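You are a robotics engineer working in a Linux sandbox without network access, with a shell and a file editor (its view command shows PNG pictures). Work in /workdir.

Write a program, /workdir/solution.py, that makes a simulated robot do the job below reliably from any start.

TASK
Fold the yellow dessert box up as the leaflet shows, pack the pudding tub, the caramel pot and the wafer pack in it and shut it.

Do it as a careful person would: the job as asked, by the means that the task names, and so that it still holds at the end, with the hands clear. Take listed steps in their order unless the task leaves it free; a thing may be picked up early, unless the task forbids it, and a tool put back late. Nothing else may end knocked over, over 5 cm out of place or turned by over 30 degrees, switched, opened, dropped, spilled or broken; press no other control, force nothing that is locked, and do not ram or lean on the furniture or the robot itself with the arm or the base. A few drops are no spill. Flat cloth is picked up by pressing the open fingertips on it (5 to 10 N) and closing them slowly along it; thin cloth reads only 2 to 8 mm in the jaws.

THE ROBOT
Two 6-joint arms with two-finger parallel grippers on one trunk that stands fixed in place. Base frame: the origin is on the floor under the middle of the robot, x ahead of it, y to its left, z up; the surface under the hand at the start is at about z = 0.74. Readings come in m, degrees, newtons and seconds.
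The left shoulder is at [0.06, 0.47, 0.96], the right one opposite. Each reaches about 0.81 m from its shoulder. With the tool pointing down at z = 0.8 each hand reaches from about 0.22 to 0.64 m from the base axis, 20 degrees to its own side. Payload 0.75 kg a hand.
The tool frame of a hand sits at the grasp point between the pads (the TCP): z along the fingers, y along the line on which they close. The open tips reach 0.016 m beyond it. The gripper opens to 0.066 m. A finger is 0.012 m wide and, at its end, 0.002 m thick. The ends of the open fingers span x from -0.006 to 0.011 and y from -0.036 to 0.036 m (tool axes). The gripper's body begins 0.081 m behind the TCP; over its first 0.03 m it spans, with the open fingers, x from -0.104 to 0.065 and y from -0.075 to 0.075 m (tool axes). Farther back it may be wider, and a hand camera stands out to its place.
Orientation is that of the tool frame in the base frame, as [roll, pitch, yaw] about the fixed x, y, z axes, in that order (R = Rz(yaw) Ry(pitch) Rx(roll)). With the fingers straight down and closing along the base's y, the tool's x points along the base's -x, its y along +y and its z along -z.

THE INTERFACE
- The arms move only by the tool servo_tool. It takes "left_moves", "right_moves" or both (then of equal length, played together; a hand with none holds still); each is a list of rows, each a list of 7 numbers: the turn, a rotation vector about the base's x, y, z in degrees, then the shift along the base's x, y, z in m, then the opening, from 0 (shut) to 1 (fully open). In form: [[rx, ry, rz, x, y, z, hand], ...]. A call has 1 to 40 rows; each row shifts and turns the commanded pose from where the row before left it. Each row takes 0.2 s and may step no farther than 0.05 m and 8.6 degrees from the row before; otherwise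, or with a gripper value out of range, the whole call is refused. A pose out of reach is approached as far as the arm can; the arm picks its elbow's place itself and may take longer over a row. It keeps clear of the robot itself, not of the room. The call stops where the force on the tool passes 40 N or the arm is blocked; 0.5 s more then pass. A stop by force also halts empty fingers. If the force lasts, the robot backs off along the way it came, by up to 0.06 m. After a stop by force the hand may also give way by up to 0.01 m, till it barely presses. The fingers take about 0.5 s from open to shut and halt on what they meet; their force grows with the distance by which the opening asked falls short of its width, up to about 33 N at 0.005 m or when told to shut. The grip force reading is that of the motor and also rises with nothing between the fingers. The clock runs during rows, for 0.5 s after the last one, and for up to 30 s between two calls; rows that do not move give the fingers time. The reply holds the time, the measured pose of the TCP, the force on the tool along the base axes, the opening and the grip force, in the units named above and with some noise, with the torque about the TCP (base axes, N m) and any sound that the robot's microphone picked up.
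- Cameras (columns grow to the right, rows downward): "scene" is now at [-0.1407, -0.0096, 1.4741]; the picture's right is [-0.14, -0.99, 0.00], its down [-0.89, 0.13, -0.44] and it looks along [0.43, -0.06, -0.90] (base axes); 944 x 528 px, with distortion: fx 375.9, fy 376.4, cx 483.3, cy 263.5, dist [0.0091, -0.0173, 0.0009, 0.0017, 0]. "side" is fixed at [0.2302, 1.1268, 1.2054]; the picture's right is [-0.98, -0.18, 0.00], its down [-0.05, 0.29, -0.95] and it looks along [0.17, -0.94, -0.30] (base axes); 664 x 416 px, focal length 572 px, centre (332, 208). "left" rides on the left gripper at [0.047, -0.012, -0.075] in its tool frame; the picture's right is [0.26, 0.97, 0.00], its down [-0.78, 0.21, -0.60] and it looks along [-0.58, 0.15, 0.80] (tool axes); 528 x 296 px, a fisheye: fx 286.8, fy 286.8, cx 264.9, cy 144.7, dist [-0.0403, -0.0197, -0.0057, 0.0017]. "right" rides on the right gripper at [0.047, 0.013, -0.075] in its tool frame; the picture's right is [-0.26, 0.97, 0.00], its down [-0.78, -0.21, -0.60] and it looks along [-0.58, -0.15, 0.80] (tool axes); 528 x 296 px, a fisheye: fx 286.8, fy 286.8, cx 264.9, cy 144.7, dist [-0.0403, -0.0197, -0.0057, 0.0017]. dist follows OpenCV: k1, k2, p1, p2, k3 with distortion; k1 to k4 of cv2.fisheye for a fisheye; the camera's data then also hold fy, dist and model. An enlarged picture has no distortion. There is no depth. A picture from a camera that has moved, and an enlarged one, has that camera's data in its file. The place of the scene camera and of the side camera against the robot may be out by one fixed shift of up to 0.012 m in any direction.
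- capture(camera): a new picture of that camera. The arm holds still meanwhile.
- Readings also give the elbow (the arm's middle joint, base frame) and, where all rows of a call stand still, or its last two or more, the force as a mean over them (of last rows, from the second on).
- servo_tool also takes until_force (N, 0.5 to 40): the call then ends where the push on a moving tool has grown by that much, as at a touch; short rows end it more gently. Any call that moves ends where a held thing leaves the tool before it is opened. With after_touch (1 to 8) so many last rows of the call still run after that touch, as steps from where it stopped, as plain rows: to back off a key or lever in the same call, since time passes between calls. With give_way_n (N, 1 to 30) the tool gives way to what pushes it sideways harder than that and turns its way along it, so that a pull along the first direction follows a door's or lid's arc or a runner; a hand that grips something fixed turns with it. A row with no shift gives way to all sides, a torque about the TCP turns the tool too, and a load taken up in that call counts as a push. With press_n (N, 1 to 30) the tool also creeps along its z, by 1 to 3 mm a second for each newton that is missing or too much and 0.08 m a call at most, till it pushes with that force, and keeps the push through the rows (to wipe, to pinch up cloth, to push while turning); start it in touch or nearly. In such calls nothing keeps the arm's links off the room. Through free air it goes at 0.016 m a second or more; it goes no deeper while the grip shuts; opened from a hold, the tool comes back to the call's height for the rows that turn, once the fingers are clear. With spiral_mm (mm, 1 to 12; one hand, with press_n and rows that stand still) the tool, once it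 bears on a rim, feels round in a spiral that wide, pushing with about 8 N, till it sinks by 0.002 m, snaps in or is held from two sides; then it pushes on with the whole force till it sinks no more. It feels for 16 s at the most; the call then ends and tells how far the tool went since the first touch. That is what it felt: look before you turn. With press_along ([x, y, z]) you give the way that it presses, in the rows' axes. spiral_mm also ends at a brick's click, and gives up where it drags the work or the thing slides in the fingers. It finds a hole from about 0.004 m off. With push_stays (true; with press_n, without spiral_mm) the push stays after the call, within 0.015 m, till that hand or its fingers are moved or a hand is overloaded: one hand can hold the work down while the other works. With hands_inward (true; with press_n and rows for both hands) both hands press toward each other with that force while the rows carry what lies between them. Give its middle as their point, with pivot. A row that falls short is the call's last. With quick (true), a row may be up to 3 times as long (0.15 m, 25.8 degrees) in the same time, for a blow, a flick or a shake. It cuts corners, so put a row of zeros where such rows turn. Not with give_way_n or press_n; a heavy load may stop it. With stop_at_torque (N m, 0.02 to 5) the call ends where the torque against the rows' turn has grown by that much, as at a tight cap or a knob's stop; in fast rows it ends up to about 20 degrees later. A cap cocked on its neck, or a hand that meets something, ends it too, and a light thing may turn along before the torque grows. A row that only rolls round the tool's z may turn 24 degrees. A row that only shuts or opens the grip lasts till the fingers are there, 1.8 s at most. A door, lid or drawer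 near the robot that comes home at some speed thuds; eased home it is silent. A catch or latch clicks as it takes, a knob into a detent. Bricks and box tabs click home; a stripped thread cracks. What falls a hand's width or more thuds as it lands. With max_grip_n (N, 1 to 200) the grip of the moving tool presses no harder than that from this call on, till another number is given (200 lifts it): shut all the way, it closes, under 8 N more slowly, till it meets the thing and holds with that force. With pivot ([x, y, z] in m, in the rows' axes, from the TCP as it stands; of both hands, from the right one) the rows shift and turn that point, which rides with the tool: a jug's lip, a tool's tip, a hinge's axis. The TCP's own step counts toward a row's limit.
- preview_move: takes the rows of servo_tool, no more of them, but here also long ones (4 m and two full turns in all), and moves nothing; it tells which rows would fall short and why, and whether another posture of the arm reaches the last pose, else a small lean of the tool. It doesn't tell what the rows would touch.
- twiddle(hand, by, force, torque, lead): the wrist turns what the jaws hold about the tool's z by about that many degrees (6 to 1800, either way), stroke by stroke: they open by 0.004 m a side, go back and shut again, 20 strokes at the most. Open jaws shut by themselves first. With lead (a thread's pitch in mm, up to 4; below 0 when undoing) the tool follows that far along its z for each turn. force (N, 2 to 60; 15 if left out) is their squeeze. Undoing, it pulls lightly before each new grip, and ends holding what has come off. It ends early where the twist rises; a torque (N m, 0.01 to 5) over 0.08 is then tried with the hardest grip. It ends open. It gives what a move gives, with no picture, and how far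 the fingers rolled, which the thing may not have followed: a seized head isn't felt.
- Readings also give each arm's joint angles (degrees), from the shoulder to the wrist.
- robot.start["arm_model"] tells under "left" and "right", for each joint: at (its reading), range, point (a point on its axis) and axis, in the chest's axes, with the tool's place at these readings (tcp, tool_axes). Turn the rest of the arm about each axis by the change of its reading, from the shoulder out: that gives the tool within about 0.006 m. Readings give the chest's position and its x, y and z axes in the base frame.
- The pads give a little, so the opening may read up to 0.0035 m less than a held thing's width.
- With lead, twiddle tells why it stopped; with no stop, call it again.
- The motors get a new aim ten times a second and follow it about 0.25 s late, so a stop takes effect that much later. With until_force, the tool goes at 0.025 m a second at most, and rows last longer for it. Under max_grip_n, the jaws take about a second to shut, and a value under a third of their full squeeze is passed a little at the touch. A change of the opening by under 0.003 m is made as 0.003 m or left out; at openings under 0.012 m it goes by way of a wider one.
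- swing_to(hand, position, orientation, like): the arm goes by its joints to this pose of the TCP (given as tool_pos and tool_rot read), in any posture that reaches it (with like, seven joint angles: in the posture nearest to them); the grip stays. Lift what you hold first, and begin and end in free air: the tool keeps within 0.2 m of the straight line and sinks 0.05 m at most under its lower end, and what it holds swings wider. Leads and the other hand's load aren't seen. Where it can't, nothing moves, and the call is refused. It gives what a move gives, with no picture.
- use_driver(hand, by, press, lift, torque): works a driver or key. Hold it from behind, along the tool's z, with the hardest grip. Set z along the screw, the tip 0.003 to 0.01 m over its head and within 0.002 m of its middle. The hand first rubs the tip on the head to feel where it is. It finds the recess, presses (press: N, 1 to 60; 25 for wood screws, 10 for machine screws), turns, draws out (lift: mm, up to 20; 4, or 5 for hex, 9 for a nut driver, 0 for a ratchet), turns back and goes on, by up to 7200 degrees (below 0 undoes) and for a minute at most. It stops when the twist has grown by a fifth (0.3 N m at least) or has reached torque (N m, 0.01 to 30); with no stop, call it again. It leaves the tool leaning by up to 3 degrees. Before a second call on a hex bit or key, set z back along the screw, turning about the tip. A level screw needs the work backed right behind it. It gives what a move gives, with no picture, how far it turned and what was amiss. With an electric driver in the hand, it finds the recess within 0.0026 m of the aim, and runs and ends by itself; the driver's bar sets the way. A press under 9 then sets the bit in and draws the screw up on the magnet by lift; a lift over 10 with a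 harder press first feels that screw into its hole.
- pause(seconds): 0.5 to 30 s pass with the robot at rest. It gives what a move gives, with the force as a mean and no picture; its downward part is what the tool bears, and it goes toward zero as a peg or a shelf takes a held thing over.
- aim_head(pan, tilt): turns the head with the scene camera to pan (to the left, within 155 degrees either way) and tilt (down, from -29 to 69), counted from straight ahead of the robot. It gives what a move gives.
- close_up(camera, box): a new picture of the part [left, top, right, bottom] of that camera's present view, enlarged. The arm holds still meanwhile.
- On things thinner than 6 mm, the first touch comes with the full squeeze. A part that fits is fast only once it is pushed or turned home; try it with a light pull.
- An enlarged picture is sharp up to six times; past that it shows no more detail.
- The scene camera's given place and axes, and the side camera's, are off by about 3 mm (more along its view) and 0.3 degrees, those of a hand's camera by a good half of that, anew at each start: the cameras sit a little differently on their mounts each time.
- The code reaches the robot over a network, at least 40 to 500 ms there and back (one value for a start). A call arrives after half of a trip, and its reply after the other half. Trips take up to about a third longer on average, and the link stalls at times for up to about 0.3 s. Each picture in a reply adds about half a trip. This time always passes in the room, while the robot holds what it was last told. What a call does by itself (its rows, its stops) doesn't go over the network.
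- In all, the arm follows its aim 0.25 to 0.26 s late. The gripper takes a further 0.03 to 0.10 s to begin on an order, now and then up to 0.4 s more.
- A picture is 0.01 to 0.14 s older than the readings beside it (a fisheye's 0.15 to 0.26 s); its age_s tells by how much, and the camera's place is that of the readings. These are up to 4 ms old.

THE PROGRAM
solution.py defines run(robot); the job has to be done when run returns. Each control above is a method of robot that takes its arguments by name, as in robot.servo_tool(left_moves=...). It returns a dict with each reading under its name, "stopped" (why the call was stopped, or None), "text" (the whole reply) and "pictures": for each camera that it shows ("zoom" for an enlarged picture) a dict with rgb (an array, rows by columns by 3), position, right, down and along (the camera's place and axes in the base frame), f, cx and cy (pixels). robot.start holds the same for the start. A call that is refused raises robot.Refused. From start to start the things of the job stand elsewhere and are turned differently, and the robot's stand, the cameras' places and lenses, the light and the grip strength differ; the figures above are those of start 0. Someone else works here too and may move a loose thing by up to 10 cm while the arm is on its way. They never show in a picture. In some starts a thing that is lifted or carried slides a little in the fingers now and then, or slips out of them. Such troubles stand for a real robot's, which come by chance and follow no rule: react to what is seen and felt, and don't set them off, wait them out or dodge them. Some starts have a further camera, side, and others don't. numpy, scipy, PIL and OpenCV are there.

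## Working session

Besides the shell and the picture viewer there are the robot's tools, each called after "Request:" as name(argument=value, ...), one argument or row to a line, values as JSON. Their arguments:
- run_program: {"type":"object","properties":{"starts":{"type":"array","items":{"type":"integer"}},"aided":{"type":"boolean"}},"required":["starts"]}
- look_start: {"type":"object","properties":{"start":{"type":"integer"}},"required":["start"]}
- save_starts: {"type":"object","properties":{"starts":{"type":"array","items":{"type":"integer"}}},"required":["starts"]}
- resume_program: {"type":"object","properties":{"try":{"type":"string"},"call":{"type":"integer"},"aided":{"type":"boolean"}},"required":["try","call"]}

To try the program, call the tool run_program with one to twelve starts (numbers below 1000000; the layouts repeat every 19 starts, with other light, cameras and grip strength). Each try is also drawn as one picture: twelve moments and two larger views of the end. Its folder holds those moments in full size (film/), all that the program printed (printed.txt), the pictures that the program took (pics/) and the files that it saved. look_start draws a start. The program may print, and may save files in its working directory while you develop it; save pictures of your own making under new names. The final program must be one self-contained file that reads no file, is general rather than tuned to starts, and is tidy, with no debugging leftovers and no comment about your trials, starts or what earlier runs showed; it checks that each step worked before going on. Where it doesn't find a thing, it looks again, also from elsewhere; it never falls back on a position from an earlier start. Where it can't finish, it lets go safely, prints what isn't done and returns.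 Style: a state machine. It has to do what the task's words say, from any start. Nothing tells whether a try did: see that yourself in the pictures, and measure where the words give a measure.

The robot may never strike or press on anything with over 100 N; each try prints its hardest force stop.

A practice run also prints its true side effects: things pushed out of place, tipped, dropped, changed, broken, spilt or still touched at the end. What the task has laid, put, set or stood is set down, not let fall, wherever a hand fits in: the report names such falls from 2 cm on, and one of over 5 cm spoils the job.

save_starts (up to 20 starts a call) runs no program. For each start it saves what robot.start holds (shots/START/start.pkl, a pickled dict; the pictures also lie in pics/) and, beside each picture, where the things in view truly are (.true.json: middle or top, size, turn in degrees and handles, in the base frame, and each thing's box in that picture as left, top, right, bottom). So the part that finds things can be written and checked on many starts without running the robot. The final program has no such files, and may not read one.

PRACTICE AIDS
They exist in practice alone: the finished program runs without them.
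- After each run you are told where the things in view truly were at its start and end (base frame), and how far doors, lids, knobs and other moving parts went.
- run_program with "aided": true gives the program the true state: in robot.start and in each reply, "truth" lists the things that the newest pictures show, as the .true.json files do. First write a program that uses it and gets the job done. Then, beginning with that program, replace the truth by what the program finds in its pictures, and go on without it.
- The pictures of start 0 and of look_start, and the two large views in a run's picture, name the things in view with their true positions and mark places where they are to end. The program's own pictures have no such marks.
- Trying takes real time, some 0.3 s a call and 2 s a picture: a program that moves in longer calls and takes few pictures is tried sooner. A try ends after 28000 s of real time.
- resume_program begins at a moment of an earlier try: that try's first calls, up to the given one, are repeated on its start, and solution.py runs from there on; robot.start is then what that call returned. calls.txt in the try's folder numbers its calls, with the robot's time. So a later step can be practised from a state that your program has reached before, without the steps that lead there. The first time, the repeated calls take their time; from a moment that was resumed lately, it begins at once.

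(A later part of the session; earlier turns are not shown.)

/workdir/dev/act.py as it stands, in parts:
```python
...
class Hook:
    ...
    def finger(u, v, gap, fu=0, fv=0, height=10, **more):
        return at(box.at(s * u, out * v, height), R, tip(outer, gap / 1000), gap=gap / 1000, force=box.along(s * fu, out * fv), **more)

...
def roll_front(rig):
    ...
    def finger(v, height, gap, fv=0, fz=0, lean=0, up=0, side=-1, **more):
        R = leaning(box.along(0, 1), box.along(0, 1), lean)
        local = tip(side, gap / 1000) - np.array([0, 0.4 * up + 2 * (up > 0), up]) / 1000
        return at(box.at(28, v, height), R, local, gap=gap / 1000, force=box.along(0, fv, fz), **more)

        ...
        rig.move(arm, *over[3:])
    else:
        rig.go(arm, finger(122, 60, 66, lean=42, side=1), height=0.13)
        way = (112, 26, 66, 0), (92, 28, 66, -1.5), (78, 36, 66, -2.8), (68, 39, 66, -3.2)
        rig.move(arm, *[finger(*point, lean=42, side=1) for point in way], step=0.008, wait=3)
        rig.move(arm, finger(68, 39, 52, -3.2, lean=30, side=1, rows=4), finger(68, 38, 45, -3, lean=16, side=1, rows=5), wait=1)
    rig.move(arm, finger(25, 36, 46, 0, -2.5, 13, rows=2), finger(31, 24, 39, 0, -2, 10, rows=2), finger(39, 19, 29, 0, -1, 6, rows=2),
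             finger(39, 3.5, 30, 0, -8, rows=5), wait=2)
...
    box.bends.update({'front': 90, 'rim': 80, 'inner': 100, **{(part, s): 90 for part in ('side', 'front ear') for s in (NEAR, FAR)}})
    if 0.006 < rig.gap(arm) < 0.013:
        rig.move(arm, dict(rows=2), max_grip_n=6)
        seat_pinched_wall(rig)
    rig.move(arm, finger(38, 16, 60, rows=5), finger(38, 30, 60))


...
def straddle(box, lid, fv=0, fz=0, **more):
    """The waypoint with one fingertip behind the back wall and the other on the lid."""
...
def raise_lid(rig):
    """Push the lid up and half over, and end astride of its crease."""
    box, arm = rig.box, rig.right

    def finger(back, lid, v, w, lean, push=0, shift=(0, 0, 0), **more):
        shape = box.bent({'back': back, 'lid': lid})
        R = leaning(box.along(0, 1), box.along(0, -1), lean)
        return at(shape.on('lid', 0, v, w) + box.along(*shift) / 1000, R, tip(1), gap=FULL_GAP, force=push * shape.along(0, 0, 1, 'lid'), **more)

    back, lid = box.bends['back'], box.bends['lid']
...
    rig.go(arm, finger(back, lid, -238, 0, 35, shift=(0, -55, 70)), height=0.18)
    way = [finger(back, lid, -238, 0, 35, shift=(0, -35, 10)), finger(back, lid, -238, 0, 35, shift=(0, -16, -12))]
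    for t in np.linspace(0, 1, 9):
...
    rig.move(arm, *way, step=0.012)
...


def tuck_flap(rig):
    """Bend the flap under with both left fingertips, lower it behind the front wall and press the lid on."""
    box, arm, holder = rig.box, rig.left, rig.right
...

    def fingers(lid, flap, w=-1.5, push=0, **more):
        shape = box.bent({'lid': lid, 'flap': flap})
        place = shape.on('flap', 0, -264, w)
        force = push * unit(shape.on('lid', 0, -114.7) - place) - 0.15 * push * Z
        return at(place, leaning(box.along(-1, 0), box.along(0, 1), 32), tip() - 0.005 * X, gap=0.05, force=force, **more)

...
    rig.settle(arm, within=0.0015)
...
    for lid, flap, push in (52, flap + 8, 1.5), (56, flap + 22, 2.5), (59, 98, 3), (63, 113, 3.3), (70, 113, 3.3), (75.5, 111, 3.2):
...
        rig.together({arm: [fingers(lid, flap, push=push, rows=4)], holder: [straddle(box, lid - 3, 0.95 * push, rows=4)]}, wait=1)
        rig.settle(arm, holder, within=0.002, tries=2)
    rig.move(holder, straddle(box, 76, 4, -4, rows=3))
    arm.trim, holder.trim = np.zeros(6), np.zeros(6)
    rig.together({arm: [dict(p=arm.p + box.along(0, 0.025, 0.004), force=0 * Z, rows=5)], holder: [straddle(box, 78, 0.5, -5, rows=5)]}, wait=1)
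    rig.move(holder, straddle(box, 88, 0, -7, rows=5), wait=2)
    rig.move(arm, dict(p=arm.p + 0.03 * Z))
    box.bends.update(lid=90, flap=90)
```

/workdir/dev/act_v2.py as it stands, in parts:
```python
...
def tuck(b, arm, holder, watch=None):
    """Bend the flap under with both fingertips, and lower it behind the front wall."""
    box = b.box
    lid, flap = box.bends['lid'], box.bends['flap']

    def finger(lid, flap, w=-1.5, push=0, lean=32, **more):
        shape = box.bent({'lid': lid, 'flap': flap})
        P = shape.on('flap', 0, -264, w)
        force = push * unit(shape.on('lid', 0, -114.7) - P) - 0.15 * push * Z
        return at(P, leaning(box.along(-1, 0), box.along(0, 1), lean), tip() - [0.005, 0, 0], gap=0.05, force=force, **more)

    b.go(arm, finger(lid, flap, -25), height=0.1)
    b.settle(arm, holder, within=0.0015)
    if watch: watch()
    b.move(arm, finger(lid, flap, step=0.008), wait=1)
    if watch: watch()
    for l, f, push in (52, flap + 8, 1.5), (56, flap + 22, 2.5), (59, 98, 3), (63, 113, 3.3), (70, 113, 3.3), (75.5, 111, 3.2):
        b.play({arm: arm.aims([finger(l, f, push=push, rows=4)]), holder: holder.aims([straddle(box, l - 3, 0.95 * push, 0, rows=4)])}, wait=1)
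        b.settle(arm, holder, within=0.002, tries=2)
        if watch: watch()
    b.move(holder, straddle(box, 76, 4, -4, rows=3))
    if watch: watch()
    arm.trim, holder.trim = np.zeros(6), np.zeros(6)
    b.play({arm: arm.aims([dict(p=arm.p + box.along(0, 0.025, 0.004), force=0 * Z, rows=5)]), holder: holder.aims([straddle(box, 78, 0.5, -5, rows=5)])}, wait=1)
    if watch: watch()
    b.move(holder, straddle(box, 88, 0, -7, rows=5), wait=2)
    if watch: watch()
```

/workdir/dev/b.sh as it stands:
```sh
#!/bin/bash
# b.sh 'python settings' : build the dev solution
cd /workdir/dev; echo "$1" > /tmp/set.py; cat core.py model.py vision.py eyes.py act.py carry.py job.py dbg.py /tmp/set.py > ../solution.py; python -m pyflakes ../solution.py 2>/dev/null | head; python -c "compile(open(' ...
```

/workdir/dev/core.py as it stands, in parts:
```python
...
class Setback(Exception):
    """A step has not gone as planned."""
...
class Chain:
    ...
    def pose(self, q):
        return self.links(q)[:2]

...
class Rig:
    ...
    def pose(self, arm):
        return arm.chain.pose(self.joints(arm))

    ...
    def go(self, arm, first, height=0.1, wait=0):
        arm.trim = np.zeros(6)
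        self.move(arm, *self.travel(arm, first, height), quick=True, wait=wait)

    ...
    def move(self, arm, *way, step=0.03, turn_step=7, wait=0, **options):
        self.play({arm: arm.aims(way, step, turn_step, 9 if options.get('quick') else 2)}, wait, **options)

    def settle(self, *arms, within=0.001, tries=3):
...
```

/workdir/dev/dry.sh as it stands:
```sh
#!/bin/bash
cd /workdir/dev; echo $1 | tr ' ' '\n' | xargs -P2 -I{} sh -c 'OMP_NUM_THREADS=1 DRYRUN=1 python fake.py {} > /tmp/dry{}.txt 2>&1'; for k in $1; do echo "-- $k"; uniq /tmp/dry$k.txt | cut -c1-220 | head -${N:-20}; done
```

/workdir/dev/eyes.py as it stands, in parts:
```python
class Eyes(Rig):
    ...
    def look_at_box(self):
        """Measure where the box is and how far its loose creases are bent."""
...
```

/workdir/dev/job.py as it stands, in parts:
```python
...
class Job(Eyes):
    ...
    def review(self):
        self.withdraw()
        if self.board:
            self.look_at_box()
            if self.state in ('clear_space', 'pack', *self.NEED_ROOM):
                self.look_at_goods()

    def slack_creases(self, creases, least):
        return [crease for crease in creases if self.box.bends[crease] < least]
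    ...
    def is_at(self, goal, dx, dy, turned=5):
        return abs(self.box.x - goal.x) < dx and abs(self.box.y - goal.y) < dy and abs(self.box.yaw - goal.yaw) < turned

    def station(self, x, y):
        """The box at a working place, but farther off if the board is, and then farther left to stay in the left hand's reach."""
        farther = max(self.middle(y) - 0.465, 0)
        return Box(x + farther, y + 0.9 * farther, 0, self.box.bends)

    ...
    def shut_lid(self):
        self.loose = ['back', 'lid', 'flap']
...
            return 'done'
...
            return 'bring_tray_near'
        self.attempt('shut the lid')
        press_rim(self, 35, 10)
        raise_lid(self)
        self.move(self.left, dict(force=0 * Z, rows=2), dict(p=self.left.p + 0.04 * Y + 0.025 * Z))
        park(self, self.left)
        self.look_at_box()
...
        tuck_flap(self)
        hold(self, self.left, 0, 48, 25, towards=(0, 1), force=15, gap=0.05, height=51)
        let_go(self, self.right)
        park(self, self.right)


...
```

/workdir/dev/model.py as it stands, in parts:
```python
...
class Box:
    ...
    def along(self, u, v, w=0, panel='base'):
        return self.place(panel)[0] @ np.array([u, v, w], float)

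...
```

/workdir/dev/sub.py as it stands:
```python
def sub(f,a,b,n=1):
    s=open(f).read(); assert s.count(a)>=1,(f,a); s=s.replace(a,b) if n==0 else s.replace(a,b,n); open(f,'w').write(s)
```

```bash
cd /workdir/dev; python - <<'E'
from sub import sub
sub('act.py',"""    rig.move(arm, finger(39, 5, 30, rows=2), finger(54, 5, 14, rows=4), finger(57, 12, 12, rows=3))
    rig.move(arm, dict(finger(58.5, 12, 9, rows=1), gap=0), wait=6)
""","""    rig.move(arm, finger(39, 5, 30, rows=2), finger(54, 5, 14, rows=4), dict(rows=2), dict(finger(58.5, 8, 9, rows=2), gap=0))
    rig.move(arm, dict(rows=2), wait=5)
""")
sub('act.py',"""    back, lid = box.bends['back'], box.bends['lid']
    rig.go(arm, finger(back, lid, -238, 0, 35, shift=(0, -55, 70)), height=0.18)
    way = [finger(back, lid, -238, 0, 35, shift=(0, -35, 10)), finger(back, lid, -238, 0, 35, shift=(0, -16, -12))]
    for t in np.linspace(0, 1, 9):
        shape = back + t * (90 - back), lid + t * (28 - lid)
        way.append(finger(*shape, -224 + 30 * t * t, -3 - 8 * max(np.cos(np.radians(sum(shape))), 0), 35, t))
    rig.move(arm, *way, step=0.012)
    rig.move(arm, finger(90, 28, -165, -3, 34, 1), finger(90, 28, -146, -3, 36, 1), step=0.008, wait=2)
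    behind = straddle(box, 36, 1, -0.6)
    rig.move(arm, dict(behind, p=behind['p'] + box.along(0, -0.008, -0.004)), straddle(box, 48, 1.3, -1.4), step=0.005, wait=2)
    box.bends.update(back=90, lid=47)
""","""    back, lid = box.bends['back'], box.bends['lid']
    more = np.clip(lid - 18, 0, 30)
    rig.go(arm, finger(back, lid, -238, 0, 35, shift=(0, -55, 70)), height=0.18)
    way = [finger(back, lid, -238, 0, 35, shift=(0, -35, 10)), finger(back, lid, -238, 0, 35, shift=(0, -16, -12))]
    for t in np.linspace(0, 1, 9):
        shape = back + t * (90 - back), lid + t * (28 + more - lid)
        way.append(finger(*shape, -224 + 30 * t * t, -3 - 8 * max(np.cos(np.radians(sum(shape))), 0), 35 - 0.7 * more * t, t))
    rig.move(arm, *way, step=0.012)
    rig.move(arm, finger(90, 28 + more, -165, -3, 34 - 0.5 * more, 1), finger(90, 28 + more, -146, -3, 36, 1), step=0.008, wait=2)
    behind = straddle(box, 36 + 0.7 * more, 1, -0.6)
    rig.move(arm, dict(behind, p=behind['p'] + box.along(0, -0.008, -0.004)), straddle(box, 48 + more / 3, 1.3, -1.4), step=0.005, wait=2)
    box.bends.update(back=90, lid=45 + more / 2)
""")
sub('act.py',"""    lid, flap = box.bends['lid'], box.bends['flap']

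    def fingers""","""    start, flap = box.bends['lid'], box.bends['flap']

    def fingers""")
sub('act.py',"""    rig.go(arm, fingers(lid, flap, -25))
    rig.settle(arm, holder, within=0.0015)
    rig.move(arm, fingers(lid, flap, step=0.008), wait=1)
""","""    rig.go(arm, fingers(start, flap, -25))
    rig.settle(arm, within=0.0015)
    rig.move(arm, fingers(start, flap, step=0.008), wait=1)
""")
sub('act.py',"""(75.5, 111, 3.2):
""","""(75.5, 111, 3.2):
        lid = max(lid, min(start, 60))
""")
sub('job.py',"""        self.look_at_box()
        tuck_flap(self)
""","""        self.look_at_box()
        if self.box.bends['back'] < 80 or (self.pose(self.right)[0] - self.right.p)[2] > 0.012:
            raise Setback('the fingers did not get astride of the lid')
        tuck_flap(self)
""")
sub('job.py',"""        if self.box.bends['back'] > 80 and self.box.bends['lid'] > 82:
            return 'done'
""","""        if self.box.bends['back'] > 80 and self.box.bends['lid'] > 82 and self.box.bends['flap'] > 35:
            return 'done'
        if not self.is_at(self.station(0.39, -0.005), 0.025, 0.025, 10) or not self.reviewed_goods():
            return 'bring_tray_near'
""".replace(" or not self.reviewed_goods()",""))
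E
./b.sh "MAXTRY=3"; N=14 PH=45 ./dry.sh "0 17 2 6"
```

```text
-- 0
HIT fold_wings l:FORCE=4@0,-3,16
HIT fold_wings l:FORCE=4@0,-3,16 r:Fl=0@-68,-161,100
HIT fold_wings l:FORCE=4@0,-3,16
HIT fold_wings l:FORCE=4@0,-3,16 r:Fl=0@68,-161,100
HIT bring_tray_near l:T=2@-6,16,16 l:F=2@-8,25,16
HIT shut_lid r:Fl=0@2,-87,75 r:L=0@2,-84,67 l:Fl=1@0,57,72
The box is folded, packed and shut.
done 381 {'seat the tabs': 2, 'fold wing -1': 2, 'fold wing 1': 2}
-- 17
HIT prime_side l:deck=5@-120,29,11
HIT fold_sides r:hand=8@-31,-39,42 r:deck=6@-120,-38,21
HIT fold_wings l:FORCE=3@0,-3,16
HIT fold_wings l:FORCE=3@0,-3,16 r:Fl=0@-68,-161,100
HIT fold_wings l:FORCE=3@0,-3,16
HIT fold_wings l:FORCE=3@0,-3,16 r:Fl=0@68,-161,100
HIT bring_tray_near l:T=2@-6,16,16 l:F=2@-8,25,16
HIT shut_lid r:Fl=0@2,-87,75 r:L=0@2,-84,67 l:Fl=1@0,57,72
The box is folded, packed and shut.
done 424 {'clear space': 3, 'seat the tabs': 2, 'fold wing -1': 2, 'fold wing 1': 2}
-- 2
HIT prime_side l:deck=4@-119,29,11
HIT fold_sides r:deck=6@-120,-38,20
HIT fold_wings l:FORCE=4@0,-3,16
HIT fold_wings l:FORCE=4@0,-3,16 r:Fl=0@-68,-161,100
HIT fold_wings l:FORCE=4@0,-3,16
HIT fold_wings l:FORCE=4@0,-3,16 r:Fl=0@68,-161,100
HIT bring_tray_near l:T=2@-6,16,16 l:F=2@-8,25,16
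HIT shut_lid r:Fl=0@2,-87,75 r:L=0@2,-84,67 l:Fl=1@0,57,72
The box is folded, packed and shut.
done 424 {'clear space': 3, 'seat the tabs': 2, 'fold wing -1': 2, 'fold wing 1': 2}
-- 6
HIT prime_side l:FORCE=1@-69,32,141
HIT fold_wings l:FORCE=2@0,-3,16
HIT fold_wings l:FORCE=2@0,-3,16 r:Fl=0@-68,-161,100
HIT fold_wings l:FORCE=2@0,-3,16
HIT fold_wings l:FORCE=2@0,-3,16 r:Fl=0@68,-161,100
HIT bring_tray_near l:T=1@1,20,16
HIT shut_lid r:Fl=0@2,-80,64 r:L=0@2,-85,68 l:Fl=1@0,57,72
The box is folded, packed and shut.
done 381 {'seat the tabs': 2, 'fold wing -1': 2, 'fold wing 1': 2}
```

```bash
cd /workdir/dev; python - <<'E'
from sub import sub
sub('job.py',"""        if not self.is_at(self.station(0.39, -0.005), 0.025, 0.025, 10):
            return 'bring_tray_near'
""","")
E
./b.sh "MAXTRY=3"; N=3 PH=45 ./dry.sh "4" ; tail -2 /tmp/dry4.txt
```

```text
-- 4
HIT prime_side l:deck=2@-119,29,9
HIT fold_sides r:deck=5@-117,-37,12
HIT fold_wings l:FORCE=4@0,-3,16
The box is folded, packed and shut.
done 403 {'clear space': 2, 'seat the tabs': 2, 'fold wing -1': 2, 'fold wing 1': 2}
```

Request:
run_program(
  starts=[0,2,4,7,8,11,14,17],
  aided=true,
)

```text
start 0: the program ran to its end; ended at 1014 s after 444 calls; force stops 0; side effects: none; picture: runs/068_start0/film.png
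truly, at the start (base frame, m): yellow dessert box middle [0.397, -0.026, 0.757], turned 180.0 degrees; pudding tub middle [0.434, 0.217, 0.772], turned -55.0 degrees; yellow dessert box inside top [0.397, -0.028, 0.759], turned 180.0 degrees; caramel pot middle [0.306, 0.31, 0.772], turned 4.0 degrees; wafer pack middle [0.524, 0.146, 0.772], turned -74.0 degrees; yellow dessert box back wall middle [0.396, -0.117, 0.757], turned to -0.0 degrees (shut 90.0, open 0.0); yellow dessert box right back ear middle [0.28, -0.115, 0.757], turned to 0.0 degrees (shut 90.0, open 0.0); yellow dessert box inner wall middle [0.398, 0.119, 0.757], turned to 0.0 degrees (shut 90.0, open 0.0); yellow dessert box right side middle [0.281, -0.025, 0.757], turned to 0.0 degrees (shut 90.0, open 0.0); yellow dessert box wall top middle [0.398, 0.092, 0.757], turned to -0.0 degrees (shut 90.0, open 0.0); white prep board middle [0.397, -0.028, 0.748], turned -90.0 degrees; yellow dessert box right lid wing middle [0.29, -0.204, 0.757], turned to 0.0 degrees (shut 90.0, open 0.0); yellow dessert box lid middle [0.395, -0.202, 0.757], turned to 0.0 degrees (shut 90.0, open 0.0); yellow dessert box right front ear middle [0.282, 0.067, 0.757], turned to -0.0 degrees (shut 90.0, open 0.0); yellow dessert box front wall middle [0.397, 0.065, 0.757], turned to -0.0 degrees (shut 90.0, open 0.0); yellow dessert box left back ear middle [0.511, -0.117, 0.757], turned to 0.0 degrees (shut 90.0, open 0.0)
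truly, at the end (base frame, m): yellow dessert box middle [0.393, -0.001, 0.757], turned -177.0 degrees; pudding tub middle [0.347, -0.007, 0.775], turned -55.0 degrees; yellow dessert box inside top [0.393, -0.003, 0.759], turned -177.0 degrees; caramel pot middle [0.396, -0.027, 0.775], turned 5.0 degrees; wafer pack middle [0.441, -0.004, 0.775], turned -87.0 degrees; yellow dessert box right back ear middle [0.332, -0.068, 0.782], turned to 90.0 degrees (shut 90.0, open 0.0); yellow dessert box wall top middle [0.389, 0.062, 0.806], turned to 84.0 degrees (shut 90.0, open 0.0); yellow dessert box back wall middle [0.396, -0.069, 0.782], turned to 87.5 degrees (shut 90.0, open 0.0); yellow dessert box front wall middle [0.389, 0.065, 0.782], turned to 89.4 degrees (shut 90.0, open 0.0); yellow dessert box right front ear middle [0.327, 0.058, 0.782], turned to 89.6 degrees (shut 90.0, open 0.0); yellow dessert box inner wall middle [0.389, 0.058, 0.783], turned to 95.1 degrees (shut 90.0, open 0.0); yellow dessert box lid flap middle [0.39, 0.054, 0.781], turned to 85.1 degrees (shut 90.0, open 0.0); yellow dessert box left front ear middle [0.451, 0.065, 0.782], turned to 89.6 degrees (shut 90.0, open 0.0); yellow dessert box left back ear middle [0.461, -0.061, 0.782], turned to 89.8 degrees (shut 90.0, open 0.0)
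truly, parts that move: yellow dessert box back wall turns from 90 (shut) to 0 (open) degrees: -0 at the start, -0.7 to 90.6 on the way, 87.5 at the end; yellow dessert box right back ear turns from 90 (shut) to 0 (open) degrees: 0 at the start, -26.1 to 172 on the way, 90 at the end; yellow dessert box inner wall turns from 90 (shut) to 0 (open) degrees: 0 at the start, 0 to 109.5 on the way, 95.1 at the end; yellow dessert box right side turns from 90 (shut) to 0 (open) degrees: 0 at the start, 0 to 146.1 on the way, 89.7 at the end; yellow dessert box wall top turns from 90 (shut) to 0 (open) degrees: -0 at the start, -0 to 96.9 on the way, 84 at the end; yellow dessert box right lid wing turns from 90 (shut) to 0 (open) degrees: 0 at the start, -0.2 to 172 on the way, 90.5 at the end; yellow dessert box lid turns from 90 (shut) to 0 (open) degrees: 0 at the start, 0 to 94.6 on the way, 94.6 at the end; yellow dessert box right front ear turns from 90 (shut) to 0 (open) degrees: -0 at the start, -26.2 to 140.4 on the way, 89.6 at the end
The box is folded, packed and shut.
done 444 {'clear space': 2, 'fold wing -1': 2, 'fold wing 1': 2}

start 2: the program ran to its end; ended at 1201 s after 456 calls; force stops 0; side effects: none; picture: runs/068_start2/film.png
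truly, at the start (base frame, m): yellow dessert box middle [0.442, -0.164, 0.757], turned 180.0 degrees; pudding tub middle [0.337, 0.179, 0.772], turned -54.0 degrees; yellow dessert box inside top [0.442, -0.165, 0.759], turned 180.0 degrees; caramel pot middle [0.503, 0.067, 0.772], turned -61.0 degrees; wafer pack middle [0.466, 0.203, 0.772], turned 122.0 degrees; yellow dessert box right side middle [0.327, -0.163, 0.757], turned to 0.0 degrees (shut 90.0, open 0.0); yellow dessert box right front ear middle [0.327, -0.071, 0.757], turned to -0.0 degrees (shut 90.0, open 0.0); yellow dessert box right back ear middle [0.327, -0.254, 0.757], turned to 0.0 degrees (shut 90.0, open 0.0); yellow dessert box front wall middle [0.442, -0.073, 0.757], turned to -0.0 degrees (shut 90.0, open 0.0); white prep board middle [0.442, -0.165, 0.748], turned -90.0 degrees; yellow dessert box wall top middle [0.442, -0.045, 0.757], turned to -0.0 degrees (shut 90.0, open 0.0); yellow dessert box back wall middle [0.442, -0.254, 0.757], turned to -0.0 degrees (shut 90.0, open 0.0); yellow dessert box inner wall middle [0.443, -0.019, 0.757], turned to 0.0 degrees (shut 90.0, open 0.0); yellow dessert box right lid wing middle [0.337, -0.343, 0.757], turned to 0.0 degrees (shut 90.0, open 0.0); yellow dessert box lid middle [0.442, -0.34, 0.757], turned to 0.0 degrees (shut 90.0, open 0.0); yellow dessert box left side middle [0.558, -0.164, 0.757], turned to 0.0 degrees (shut 90.0, open 0.0)
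truly, at the end (base frame, m): yellow dessert box middle [0.402, 0.002, 0.757], turned -180.0 degrees; pudding tub middle [0.356, 0.002, 0.775], turned -52.0 degrees; yellow dessert box inside top [0.402, 0.001, 0.759], turned -180.0 degrees; caramel pot middle [0.404, -0.02, 0.775], turned -61.0 degrees; wafer pack middle [0.449, -0.003, 0.775], turned 90.0 degrees; white prep board middle [0.442, -0.165, 0.748], turned -90.0 degrees; yellow dessert box wall top middle [0.401, 0.066, 0.806], turned to 83.6 degrees (shut 90.0, open 0.0); yellow dessert box right back ear middle [0.338, -0.062, 0.782], turned to 89.4 degrees (shut 90.0, open 0.0); yellow dessert box right front ear middle [0.339, 0.065, 0.782], turned to 89.6 degrees (shut 90.0, open 0.0); yellow dessert box back wall middle [0.402, -0.066, 0.782], turned to 86.8 degrees (shut 90.0, open 0.0); yellow dessert box front wall middle [0.401, 0.069, 0.782], turned to 89.4 degrees (shut 90.0, open 0.0); yellow dessert box lid flap middle [0.401, 0.057, 0.801], turned to 91.5 degrees (shut 90.0, open 0.0); yellow dessert box inner wall middle [0.401, 0.062, 0.783], turned to 95.5 degrees (shut 90.0, open 0.0); yellow dessert box left front ear middle [0.464, 0.066, 0.782], turned to 89.6 degrees (shut 90.0, open 0.0); yellow dessert box left back ear middle [0.467, -0.061, 0.782], turned to 89.4 degrees (shut 90.0, open 0.0)
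truly, parts that move: yellow dessert box right side turns from 90 (shut) to 0 (open) degrees: 0 at the start, 0 to 148.1 on the way, 89.8 at the end; yellow dessert box right front ear turns from 90 (shut) to 0 (open) degrees: -0 at the start, -31.3 to 142.4 on the way, 89.6 at the end; yellow dessert box right back ear turns from 90 (shut) to 0 (open) degrees: 0 at the start, -31.2 to 172 on the way, 89.4 at the end; yellow dessert box front wall turns from 90 (shut) to 0 (open) degrees: -0 at the start, -0 to 90.8 on the way, 89.4 at the end; yellow dessert box wall top turns from 90 (shut) to 0 (open) degrees: -0 at the start, -0 to 96.5 on the way, 83.6 at the end; yellow dessert box back wall turns from 90 (shut) to 0 (open) degrees: -0 at the start, -3.3 to 90.7 on the way, 86.8 at the end; yellow dessert box inner wall turns from 90 (shut) to 0 (open) degrees: 0 at the start, 0 to 108.6 on the way, 95.5 at the end; yellow dessert box right lid wing turns from 90 (shut) to 0 (open) degrees: 0 at the start, -1 to 172 on the way, 93.2 at the end
The box is folded, packed and shut.
done 456 {'clear space': 3, 'fold wing -1': 2, 'fold wing 1': 2}

start 4: the program ran to its end; ended at 1228 s after 455 calls; force stops 0; side effects: none; picture: runs/068_start4/film.png
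truly, at the start (base frame, m): yellow dessert box middle [0.437, -0.106, 0.757], turned -179.0 degrees; pudding tub middle [0.381, 0.14, 0.772], turned 100.0 degrees; yellow dessert box inside top [0.437, -0.108, 0.759], turned -179.0 degrees; caramel pot middle [0.467, 0.185, 0.772], turned 122.0 degrees; wafer pack middle [0.543, 0.254, 0.772], turned -172.0 degrees; yellow dessert box right side middle [0.322, -0.107, 0.757], turned to 0.0 degrees (shut 90.0, open 0.0); yellow dessert box right front ear middle [0.321, -0.015, 0.757], turned to -0.0 degrees (shut 90.0, open 0.0); yellow dessert box right back ear middle [0.323, -0.198, 0.757], turned to 0.0 degrees (shut 90.0, open 0.0); white prep board middle [0.437, -0.108, 0.748], turned -89.0 degrees; yellow dessert box inner wall middle [0.435, 0.039, 0.757], turned to 0.0 degrees (shut 90.0, open 0.0); yellow dessert box front wall middle [0.436, -0.015, 0.757], turned to -0.0 degrees (shut 90.0, open 0.0); yellow dessert box back wall middle [0.438, -0.197, 0.757], turned to -0.0 degrees (shut 90.0, open 0.0); yellow dessert box right lid wing middle [0.335, -0.286, 0.757], turned to 0.0 degrees (shut 90.0, open 0.0); yellow dessert box wall top middle [0.436, 0.012, 0.757], turned to -0.0 degrees (shut 90.0, open 0.0); yellow dessert box lid middle [0.439, -0.282, 0.757], turned to 0.0 degrees (shut 90.0, open 0.0); yellow dessert box left side middle [0.553, -0.104, 0.757], turned to 0.0 degrees (shut 90.0, open 0.0)
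truly, at the end (base frame, m): yellow dessert box middle [0.39, 0.015, 0.757], turned -178.0 degrees; pudding tub middle [0.342, 0.011, 0.775], turned 85.0 degrees; yellow dessert box inside top [0.39, 0.013, 0.759], turned -178.0 degrees; caramel pot middle [0.389, -0.009, 0.775], turned 121.0 degrees; wafer pack middle [0.438, 0.006, 0.775], turned -88.0 degrees; yellow dessert box wall top middle [0.388, 0.078, 0.806], turned to 87.5 degrees (shut 90.0, open 0.0); yellow dessert box right front ear middle [0.325, 0.077, 0.782], turned to 89.6 degrees (shut 90.0, open 0.0); yellow dessert box front wall middle [0.388, 0.082, 0.782], turned to 89.4 degrees (shut 90.0, open 0.0); white prep board middle [0.437, -0.107, 0.748], turned -89.0 degrees; yellow dessert box lid flap middle [0.388, 0.07, 0.793], turned to 89.6 degrees (shut 90.0, open 0.0); yellow dessert box inner wall middle [0.388, 0.075, 0.782], turned to 91.6 degrees (shut 90.0, open 0.0); yellow dessert box left front ear middle [0.45, 0.08, 0.782], turned to 89.6 degrees (shut 90.0, open 0.0); yellow dessert box right back ear middle [0.327, -0.05, 0.782], turned to 89.4 degrees (shut 90.0, open 0.0); yellow dessert box back wall middle [0.391, -0.053, 0.782], turned to 87.1 degrees (shut 90.0, open 0.0)
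truly, parts that move: yellow dessert box right side turns from 90 (shut) to 0 (open) degrees: 0 at the start, 0 to 149.2 on the way, 89.7 at the end; yellow dessert box right front ear turns from 90 (shut) to 0 (open) degrees: -0 at the start, -35.6 to 142.8 on the way, 89.6 at the end; yellow dessert box right back ear turns from 90 (shut) to 0 (open) degrees: 0 at the start, -35.5 to 172 on the way, 89.4 at the end; yellow dessert box inner wall turns from 90 (shut) to 0 (open) degrees: 0 at the start, 0 to 109.4 on the way, 91.6 at the end; yellow dessert box front wall turns from 90 (shut) to 0 (open) degrees: -0 at the start, -0 to 90.8 on the way, 89.4 at the end; yellow dessert box back wall turns from 90 (shut) to 0 (open) degrees: -0 at the start, -3.4 to 90.7 on the way, 87.1 at the end; yellow dessert box right lid wing turns from 90 (shut) to 0 (open) degrees: 0 at the start, -0.2 to 172 on the way, 92.5 at the end; yellow dessert box wall top turns from 90 (shut) to 0 (open) degrees: -0 at the start, -0 to 96.8 on the way, 87.5 at the end
The box is folded, packed and shut.
done 455 {'clear space': 2, 'fold side -1': 2, 'fold wing -1': 2, 'fold wing 1': 2}

start 7: the program ran to its end; ended at 814 s after 352 calls; force stops 0; side effects: none; picture: runs/068_start7/film.png
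truly, at the start (base frame, m): yellow dessert box middle [0.432, -0.17, 0.757], turned -179.0 degrees; pudding tub middle [0.285, 0.152, 0.772], turned 169.0 degrees; yellow dessert box inside top [0.432, -0.171, 0.759], turned -179.0 degrees; caramel pot middle [0.552, 0.053, 0.772], turned -151.0 degrees; wafer pack middle [0.37, 0.185, 0.772], turned -141.0 degrees; yellow dessert box right side middle [0.316, -0.171, 0.757], turned to 0.0 degrees (shut 90.0, open 0.0); yellow dessert box right front ear middle [0.316, -0.078, 0.757], turned to -0.0 degrees (shut 90.0, open 0.0); yellow dessert box right back ear middle [0.317, -0.261, 0.757], turned to 0.0 degrees (shut 90.0, open 0.0); yellow dessert box front wall middle [0.431, -0.079, 0.757], turned to -0.0 degrees (shut 90.0, open 0.0); white prep board middle [0.432, -0.171, 0.748], turned -89.0 degrees; yellow dessert box wall top middle [0.431, -0.052, 0.757], turned to -0.0 degrees (shut 90.0, open 0.0); yellow dessert box inner wall middle [0.431, -0.025, 0.757], turned to 0.0 degrees (shut 90.0, open 0.0); yellow dessert box back wall middle [0.433, -0.26, 0.757], turned to -0.0 degrees (shut 90.0, open 0.0); yellow dessert box right lid wing middle [0.329, -0.35, 0.757], turned to 0.0 degrees (shut 90.0, open 0.0); yellow dessert box left side middle [0.548, -0.169, 0.757], turned to 0.0 degrees (shut 90.0, open 0.0); yellow dessert box left front ear middle [0.547, -0.076, 0.757], turned to -0.0 degrees (shut 90.0, open 0.0)
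truly, at the end (base frame, m): yellow dessert box middle [0.421, -0.057, 0.757], turned 177.0 degrees; pudding tub middle [0.286, 0.339, 0.756], turned 170.0 degrees; yellow dessert box inside top [0.421, -0.059, 0.759], turned 177.0 degrees; caramel pot middle [0.547, 0.293, 0.756], turned -152.0 degrees; wafer pack middle [0.369, 0.293, 0.756], turned -141.0 degrees; yellow dessert box right lid wing middle [0.324, -0.204, 0.829], turned to 83.0 degrees (shut 90.0, open 0.0); yellow dessert box inner wall middle [0.424, 0.003, 0.783], turned to 99.1 degrees (shut 90.0, open 0.0); yellow dessert box front wall middle [0.424, 0.01, 0.782], turned to 89.5 degrees (shut 90.0, open 0.0); yellow dessert box wall top middle [0.424, 0.007, 0.806], turned to 80.0 degrees (shut 90.0, open 0.0); yellow dessert box back wall middle [0.416, -0.146, 0.767], turned to 22.6 degrees (shut 90.0, open 0.0); yellow dessert box left back ear middle [0.483, -0.123, 0.782], turned to 91.5 degrees (shut 90.0, open 0.0); yellow dessert box right back ear middle [0.353, -0.115, 0.782], turned to 92.5 degrees (shut 90.0, open 0.0); yellow dessert box left side middle [0.513, -0.062, 0.782], turned to 88.8 degrees (shut 90.0, open 0.0); yellow dessert box right side middle [0.329, -0.052, 0.782], turned to 88.8 degrees (shut 90.0, open 0.0); yellow dessert box left front ear middle [0.487, 0.003, 0.782], turned to 89.6 degrees (shut 90.0, open 0.0); yellow dessert box right front ear middle [0.361, 0.01, 0.782], turned to 89.6 degrees (shut 90.0, open 0.0)
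truly, parts that move: yellow dessert box right side turns from 90 (shut) to 0 (open) degrees: 0 at the start, 0 to 146.7 on the way, 88.8 at the end; yellow dessert box right front ear turns from 90 (shut) to 0 (open) degrees: -0 at the start, -27.9 to 138.8 on the way, 89.6 at the end; yellow dessert box right back ear turns from 90 (shut) to 0 (open) degrees: 0 at the start, -27.8 to 169.7 on the way, 92.5 at the end; yellow dessert box front wall turns from 90 (shut) to 0 (open) degrees: -0 at the start, -0 to 90.6 on the way, 89.5 at the end; yellow dessert box wall top turns from 90 (shut) to 0 (open) degrees: -0 at the start, -0 to 96.6 on the way, 80 at the end; yellow dessert box inner wall turns from 90 (shut) to 0 (open) degrees: 0 at the start, 0 to 109.5 on the way, 99.1 at the end; yellow dessert box back wall turns from 90 (shut) to 0 (open) degrees: -0 at the start, -0.8 to 85.4 on the way, 22.6 at the end; yellow dessert box right lid wing turns from 90 (shut) to 0 (open) degrees: 0 at the start, -0.1 to 146.6 on the way, 83 at the end
fold_wings: a pose was out of reach
fold_wings: a pose was out of reach
fold_wings: a pose was out of reach
fold_wings: a pose was out of reach
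Not done: fold wings and all that follows (3 tries to recover were not enough).
fold_wings 352 {'clear space': 3, 'slide the blank over the edge': 2, 'fold wing -1': 3, 'recover': 4}

start 8: the program ran to its end; ended at 1070 s after 430 calls; force stops 0; side effects: none; picture: runs/068_start8/film.png
truly, at the start (base frame, m): yellow dessert box middle [0.44, -0.095, 0.757], turned -180.0 degrees; pudding tub middle [0.313, 0.216, 0.772], turned -112.0 degrees; yellow dessert box inside top [0.44, -0.097, 0.759], turned -180.0 degrees; caramel pot middle [0.404, 0.122, 0.772], turned 0.0 degrees; wafer pack middle [0.429, 0.258, 0.772], turned -105.0 degrees; yellow dessert box right side middle [0.324, -0.096, 0.757], turned to 0.0 degrees (shut 90.0, open 0.0); yellow dessert box right front ear middle [0.324, -0.003, 0.757], turned to -0.0 degrees (shut 90.0, open 0.0); yellow dessert box right back ear middle [0.325, -0.186, 0.757], turned to 0.0 degrees (shut 90.0, open 0.0); yellow dessert box inner wall middle [0.439, 0.05, 0.757], turned to 0.0 degrees (shut 90.0, open 0.0); yellow dessert box front wall middle [0.44, -0.004, 0.757], turned to -0.0 degrees (shut 90.0, open 0.0); yellow dessert box wall top middle [0.44, 0.023, 0.757], turned to -0.0 degrees (shut 90.0, open 0.0); white prep board middle [0.44, -0.097, 0.748], turned -90.0 degrees; yellow dessert box back wall middle [0.441, -0.186, 0.757], turned to -0.0 degrees (shut 90.0, open 0.0); yellow dessert box right lid wing middle [0.336, -0.275, 0.757], turned to 0.0 degrees (shut 90.0, open 0.0); yellow dessert box lid middle [0.441, -0.272, 0.757], turned to 0.0 degrees (shut 90.0, open 0.0); yellow dessert box left side middle [0.556, -0.095, 0.757], turned to 0.0 degrees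 (shut 90.0, open 0.0)
truly, at the end (base frame, m): yellow dessert box middle [0.387, 0.012, 0.757], turned -176.0 degrees; pudding tub middle [0.339, 0.006, 0.775], turned -110.0 degrees; yellow dessert box inside top [0.387, 0.011, 0.759], turned -176.0 degrees; caramel pot middle [0.389, -0.013, 0.775], turned 2.0 degrees; wafer pack middle [0.434, 0.004, 0.775], turned -87.0 degrees; yellow dessert box wall top middle [0.383, 0.076, 0.806], turned to 86.5 degrees (shut 90.0, open 0.0); yellow dessert box front wall middle [0.382, 0.079, 0.782], turned to 89.4 degrees (shut 90.0, open 0.0); yellow dessert box right front ear middle [0.32, 0.072, 0.782], turned to 89.6 degrees (shut 90.0, open 0.0); yellow dessert box inner wall middle [0.383, 0.072, 0.782], turned to 92.7 degrees (shut 90.0, open 0.0); yellow dessert box lid flap middle [0.383, 0.068, 0.782], turned to 85.7 degrees (shut 90.0, open 0.0); white prep board middle [0.44, -0.097, 0.748], turned -90.0 degrees; yellow dessert box left front ear middle [0.445, 0.08, 0.782], turned to 89.6 degrees (shut 90.0, open 0.0); yellow dessert box right back ear middle [0.326, -0.055, 0.782], turned to 90.2 degrees (shut 90.0, open 0.0); yellow dessert box back wall middle [0.391, -0.055, 0.782], turned to 87.6 degrees (shut 90.0, open 0.0)
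truly, parts that move: yellow dessert box right side turns from 90 (shut) to 0 (open) degrees: 0 at the start, -0.1 to 147.2 on the way, 89.8 at the end; yellow dessert box right front ear turns from 90 (shut) to 0 (open) degrees: -0 at the start, -28.1 to 139.3 on the way, 89.6 at the end; yellow dessert box right back ear turns from 90 (shut) to 0 (open) degrees: 0 at the start, -28.1 to 168.7 on the way, 90.2 at the end; yellow dessert box inner wall turns from 90 (shut) to 0 (open) degrees: 0 at the start, 0 to 109 on the way, 92.7 at the end; yellow dessert box front wall turns from 90 (shut) to 0 (open) degrees: -0 at the start, -0 to 90.9 on the way, 89.4 at the end; yellow dessert box wall top turns from 90 (shut) to 0 (open) degrees: -0 at the start, -0 to 96.8 on the way, 86.5 at the end; yellow dessert box back wall turns from 90 (shut) to 0 (open) degrees: -0 at the start, -3.4 to 90.7 on the way, 87.6 at the end; yellow dessert box right lid wing turns from 90 (shut) to 0 (open) degrees: 0 at the start, -0.1 to 172 on the way, 93.8 at the end
The box is folded, packed and shut.
done 430 {'fold wing -1': 2, 'fold wing 1': 2}

start 11: the program ran to its end; ended at 1043 s after 467 calls; force stops 0; side effects: none; picture: runs/068_start11/film.png
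truly, at the start (base frame, m): yellow dessert box middle [0.4, -0.128, 0.757], turned -180.0 degrees; pudding tub middle [0.362, 0.103, 0.772], turned 132.0 degrees; yellow dessert box inside top [0.4, -0.13, 0.759], turned -180.0 degrees; caramel pot middle [0.455, 0.245, 0.772], turned 68.0 degrees; wafer pack middle [0.348, 0.205, 0.772], turned 177.0 degrees; yellow dessert box right side middle [0.284, -0.128, 0.757], turned to 0.0 degrees (shut 90.0, open 0.0); yellow dessert box right front ear middle [0.284, -0.036, 0.757], turned to -0.0 degrees (shut 90.0, open 0.0); yellow dessert box front wall middle [0.4, -0.037, 0.757], turned to -0.0 degrees (shut 90.0, open 0.0); yellow dessert box inner wall middle [0.4, 0.017, 0.757], turned to 0.0 degrees (shut 90.0, open 0.0); white prep board middle [0.4, -0.13, 0.748], turned -90.0 degrees; yellow dessert box wall top middle [0.4, -0.01, 0.757], turned to -0.0 degrees (shut 90.0, open 0.0); yellow dessert box right back ear middle [0.285, -0.218, 0.757], turned to 0.0 degrees (shut 90.0, open 0.0); yellow dessert box back wall middle [0.4, -0.219, 0.757], turned to -0.0 degrees (shut 90.0, open 0.0); yellow dessert box left side middle [0.516, -0.128, 0.757], turned to 0.0 degrees (shut 90.0, open 0.0); yellow dessert box left front ear middle [0.516, -0.036, 0.757], turned to -0.0 degrees (shut 90.0, open 0.0); yellow dessert box right lid wing middle [0.295, -0.307, 0.757], turned to 0.0 degrees (shut 90.0, open 0.0)
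truly, at the end (base frame, m): yellow dessert box middle [0.392, -0.002, 0.757], turned 178.0 degrees; pudding tub middle [0.347, -0.002, 0.775], turned 133.0 degrees; yellow dessert box inside top [0.392, -0.003, 0.759], turned 178.0 degrees; caramel pot middle [0.39, -0.026, 0.775], turned 69.0 degrees; wafer pack middle [0.439, -0.012, 0.775], turned -92.0 degrees; white prep board middle [0.4, -0.129, 0.748], turned -90.0 degrees; yellow dessert box wall top middle [0.394, 0.062, 0.806], turned to 82.6 degrees (shut 90.0, open 0.0); yellow dessert box right front ear middle [0.332, 0.064, 0.782], turned to 89.6 degrees (shut 90.0, open 0.0); yellow dessert box front wall middle [0.394, 0.065, 0.782], turned to 89.4 degrees (shut 90.0, open 0.0); yellow dessert box back wall middle [0.39, -0.069, 0.782], turned to 87.5 degrees (shut 90.0, open 0.0); yellow dessert box right back ear middle [0.326, -0.063, 0.782], turned to 89.4 degrees (shut 90.0, open 0.0); yellow dessert box inner wall middle [0.394, 0.058, 0.783], turned to 96.5 degrees (shut 90.0, open 0.0); yellow dessert box lid flap middle [0.394, 0.054, 0.782], turned to 85.6 degrees (shut 90.0, open 0.0); yellow dessert box left back ear middle [0.455, -0.067, 0.782], turned to 89.4 degrees (shut 90.0, open 0.0); yellow dessert box left front ear middle [0.456, 0.06, 0.782], turned to 89.6 degrees (shut 90.0, open 0.0)
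truly, parts that move: yellow dessert box right side turns from 90 (shut) to 0 (open) degrees: 0 at the start, 0 to 146.7 on the way, 89.8 at the end; yellow dessert box right front ear turns from 90 (shut) to 0 (open) degrees: -0 at the start, -27.8 to 144.2 on the way, 89.6 at the end; yellow dessert box front wall turns from 90 (shut) to 0 (open) degrees: -0 at the start, -0 to 90.9 on the way, 89.4 at the end; yellow dessert box inner wall turns from 90 (shut) to 0 (open) degrees: 0 at the start, 0 to 109 on the way, 96.5 at the end; yellow dessert box wall top turns from 90 (shut) to 0 (open) degrees: -0 at the start, -0 to 96.9 on the way, 82.6 at the end; yellow dessert box right back ear turns from 90 (shut) to 0 (open) degrees: 0 at the start, -27.8 to 172 on the way, 89.4 at the end; yellow dessert box back wall turns from 90 (shut) to 0 (open) degrees: -0 at the start, -0.7 to 90.6 on the way, 87.5 at the end; yellow dessert box left side turns from 90 (shut) to 0 (open) degrees: 0 at the start, 0 to 143.5 on the way, 89.8 at the end
The box is folded, packed and shut.
done 467 {'clear space': 2, 'fold wing -1': 2, 'fold wing 1': 2}

start 14: the program ran to its end; ended at 993 s after 417 calls; force stops 0; side effects: none; picture: runs/068_start14/film.png
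truly, at the start (base frame, m): yellow dessert box middle [0.387, -0.207, 0.757], turned -178.0 degrees; pudding tub middle [0.462, 0.164, 0.772], turned -69.0 degrees; yellow dessert box inside top [0.387, -0.209, 0.759], turned -178.0 degrees; caramel pot middle [0.346, 0.167, 0.772], turned 179.0 degrees; wafer pack middle [0.324, 0.101, 0.772], turned -174.0 degrees; yellow dessert box inner wall middle [0.383, -0.062, 0.757], turned to 0.0 degrees (shut 90.0, open 0.0); yellow dessert box right front ear middle [0.269, -0.118, 0.757], turned to -0.0 degrees (shut 90.0, open 0.0); yellow dessert box front wall middle [0.385, -0.116, 0.757], turned to -0.0 degrees (shut 90.0, open 0.0); yellow dessert box right side middle [0.272, -0.21, 0.757], turned to 0.0 degrees (shut 90.0, open 0.0); yellow dessert box wall top middle [0.384, -0.089, 0.757], turned to -0.0 degrees (shut 90.0, open 0.0); white prep board middle [0.387, -0.209, 0.748], turned -88.0 degrees; yellow dessert box right back ear middle [0.274, -0.301, 0.757], turned to 0.0 degrees (shut 90.0, open 0.0); yellow dessert box back wall middle [0.39, -0.298, 0.757], turned to -0.0 degrees (shut 90.0, open 0.0); yellow dessert box left front ear middle [0.5, -0.111, 0.757], turned to -0.0 degrees (shut 90.0, open 0.0); yellow dessert box left side middle [0.503, -0.204, 0.757], turned to 0.0 degrees (shut 90.0, open 0.0); yellow dessert box left back ear middle [0.505, -0.294, 0.757], turned to 0.0 degrees (shut 90.0, open 0.0)
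truly, at the end (base frame, m): yellow dessert box middle [0.388, -0.007, 0.757], turned -170.0 degrees; pudding tub middle [0.46, 0.25, 0.756], turned -69.0 degrees; yellow dessert box inside top [0.388, -0.009, 0.759], turned -170.0 degrees; caramel pot middle [0.351, 0.248, 0.756], turned 178.0 degrees; wafer pack middle [0.4, 0.321, 0.756], turned -174.0 degrees; yellow dessert box lid flap middle [0.42, -0.181, 0.899], turned to 54.8 degrees (shut 90.0, open 0.0); yellow dessert box right lid wing middle [0.327, -0.153, 0.844], turned to 92.4 degrees (shut 90.0, open 0.0); white prep board middle [0.387, -0.208, 0.748], turned -88.0 degrees; yellow dessert box lid middle [0.414, -0.15, 0.831], turned to 21.5 degrees (shut 90.0, open 0.0); yellow dessert box left lid wing middle [0.496, -0.122, 0.844], turned to 93.4 degrees (shut 90.0, open 0.0); yellow dessert box right back ear middle [0.335, -0.081, 0.782], turned to 91.0 degrees (shut 90.0, open 0.0); yellow dessert box back wall middle [0.404, -0.093, 0.77], turned to 31.0 degrees (shut 90.0, open 0.0); yellow dessert box wall top middle [0.376, 0.055, 0.806], turned to 79.5 degrees (shut 90.0, open 0.0); yellow dessert box front wall middle [0.376, 0.058, 0.782], turned to 89.5 degrees (shut 90.0, open 0.0); yellow dessert box left front ear middle [0.438, 0.066, 0.782], turned to 89.6 degrees (shut 90.0, open 0.0); yellow dessert box inner wall middle [0.377, 0.052, 0.783], turned to 99.5 degrees (shut 90.0, open 0.0)
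truly, parts that move: yellow dessert box inner wall turns from 90 (shut) to 0 (open) degrees: 0 at the start, 0 to 109.2 on the way, 99.5 at the end; yellow dessert box right front ear turns from 90 (shut) to 0 (open) degrees: -0 at the start, -29.8 to 138.3 on the way, 89.6 at the end; yellow dessert box front wall turns from 90 (shut) to 0 (open) degrees: -0 at the start, -0 to 90.8 on the way, 89.5 at the end; yellow dessert box right side turns from 90 (shut) to 0 (open) degrees: 0 at the start, 0 to 147.7 on the way, 88.7 at the end; yellow dessert box wall top turns from 90 (shut) to 0 (open) degrees: -0 at the start, -0 to 96.3 on the way, 79.5 at the end; yellow dessert box right back ear turns from 90 (shut) to 0 (open) degrees: 0 at the start, -29.8 to 169 on the way, 91 at the end; yellow dessert box back wall turns from 90 (shut) to 0 (open) degrees: -0 at the start, -1.6 to 84.9 on the way, 31 at the end; yellow dessert box left front ear turns from 90 (shut) to 0 (open) degrees: -0 at the start, -18.7 to 137.1 on the way, 89.6 at the end
clear_space: the wafer pack is no longer where it was
Not done: bring tray near and all that follows (5 tries to slide the tray to the left were not enough).
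bring_tray_near 417 {'clear space': 4, 'fold wing -1': 3, 'fold wing 1': 2, 'slide the tray to the left': 6}

start 17: the program ran to its end; ended at 1262 s after 467 calls; force stops 0; side effects: none; picture: runs/068_start17/film.png
truly, at the start (base frame, m): yellow dessert box middle [0.442, -0.246, 0.757], turned 179.0 degrees; pudding tub middle [0.315, -0.075, 0.772], turned 85.0 degrees; yellow dessert box inside top [0.442, -0.248, 0.759], turned 179.0 degrees; caramel pot middle [0.389, 0.128, 0.772], turned 145.0 degrees; wafer pack middle [0.468, 0.138, 0.772], turned -125.0 degrees; yellow dessert box lid middle [0.44, -0.423, 0.757], turned to 0.0 degrees (shut 90.0, open 0.0); yellow dessert box back wall middle [0.441, -0.337, 0.757], turned to -0.0 degrees (shut 90.0, open 0.0); yellow dessert box left lid wing middle [0.545, -0.427, 0.757], turned to 0.0 degrees (shut 90.0, open 0.0); yellow dessert box left back ear middle [0.556, -0.338, 0.757], turned to 0.0 degrees (shut 90.0, open 0.0); yellow dessert box right lid wing middle [0.335, -0.424, 0.757], turned to 0.0 degrees (shut 90.0, open 0.0); yellow dessert box lid flap middle [0.439, -0.503, 0.757], turned to 0.0 degrees (shut 90.0, open 0.0); yellow dessert box right back ear middle [0.326, -0.335, 0.757], turned to 0.0 degrees (shut 90.0, open 0.0); white prep board middle [0.442, -0.248, 0.748], turned -91.0 degrees; yellow dessert box left side middle [0.558, -0.248, 0.757], turned to 0.0 degrees (shut 90.0, open 0.0); yellow dessert box right side middle [0.326, -0.245, 0.757], turned to 0.0 degrees (shut 90.0, open 0.0); yellow dessert box inner wall middle [0.444, -0.101, 0.757], turned to 0.0 degrees (shut 90.0, open 0.0)
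truly, at the end (base frame, m): yellow dessert box middle [0.393, 0.001, 0.757], turned -180.0 degrees; pudding tub middle [0.344, 0.0, 0.775], turned 86.0 degrees; yellow dessert box inside top [0.393, -0.001, 0.759], turned -180.0 degrees; caramel pot middle [0.394, -0.022, 0.775], turned 147.0 degrees; wafer pack middle [0.442, -0.008, 0.775], turned -88.0 degrees; white prep board middle [0.442, -0.247, 0.748], turned -91.0 degrees; yellow dessert box wall top middle [0.393, 0.064, 0.806], turned to 82.6 degrees (shut 90.0, open 0.0); yellow dessert box right front ear middle [0.33, 0.064, 0.782], turned to 89.6 degrees (shut 90.0, open 0.0); yellow dessert box front wall middle [0.393, 0.068, 0.782], turned to 89.4 degrees (shut 90.0, open 0.0); yellow dessert box right back ear middle [0.329, -0.063, 0.782], turned to 90.1 degrees (shut 90.0, open 0.0); yellow dessert box back wall middle [0.393, -0.067, 0.782], turned to 87.5 degrees (shut 90.0, open 0.0); yellow dessert box inner wall middle [0.393, 0.061, 0.783], turned to 96.5 degrees (shut 90.0, open 0.0); yellow dessert box lid flap middle [0.393, 0.056, 0.783], turned to 86.0 degrees (shut 90.0, open 0.0); yellow dessert box left front ear middle [0.455, 0.065, 0.782], turned to 89.6 degrees (shut 90.0, open 0.0); yellow dessert box left back ear middle [0.458, -0.062, 0.782], turned to 90.1 degrees (shut 90.0, open 0.0)
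truly, parts that move: yellow dessert box lid turns from 90 (shut) to 0 (open) degrees: 0 at the start, -0.1 to 93.7 on the way, 93.7 at the end; yellow dessert box back wall turns from 90 (shut) to 0 (open) degrees: -0 at the start, -1 to 90.7 on the way, 87.5 at the end; yellow dessert box left lid wing turns from 90 (shut) to 0 (open) degrees: 0 at the start, 0 to 172 on the way, 92.8 at the end; yellow dessert box left back ear turns from 90 (shut) to 0 (open) degrees: 0 at the start, -23.8 to 172 on the way, 90.1 at the end; yellow dessert box right lid wing turns from 90 (shut) to 0 (open) degrees: 0 at the start, -0.4 to 172 on the way, 93.2 at the end; yellow dessert box lid flap turns from 90 (shut) to 0 (open) degrees: 0 at the start, -6.5 to 135.2 on the way, 86 at the end; yellow dessert box right back ear turns from 90 (shut) to 0 (open) degrees: 0 at the start, -29.3 to 172 on the way, 90.1 at the end; yellow dessert box left side turns from 90 (shut) to 0 (open) degrees: 0 at the start, 0 to 145.4 on the way, 89.8 at the end
The box is folded, packed and shut.
done 467 {'clear space': 3, 'fold wing -1': 2, 'fold wing 1': 2}
```

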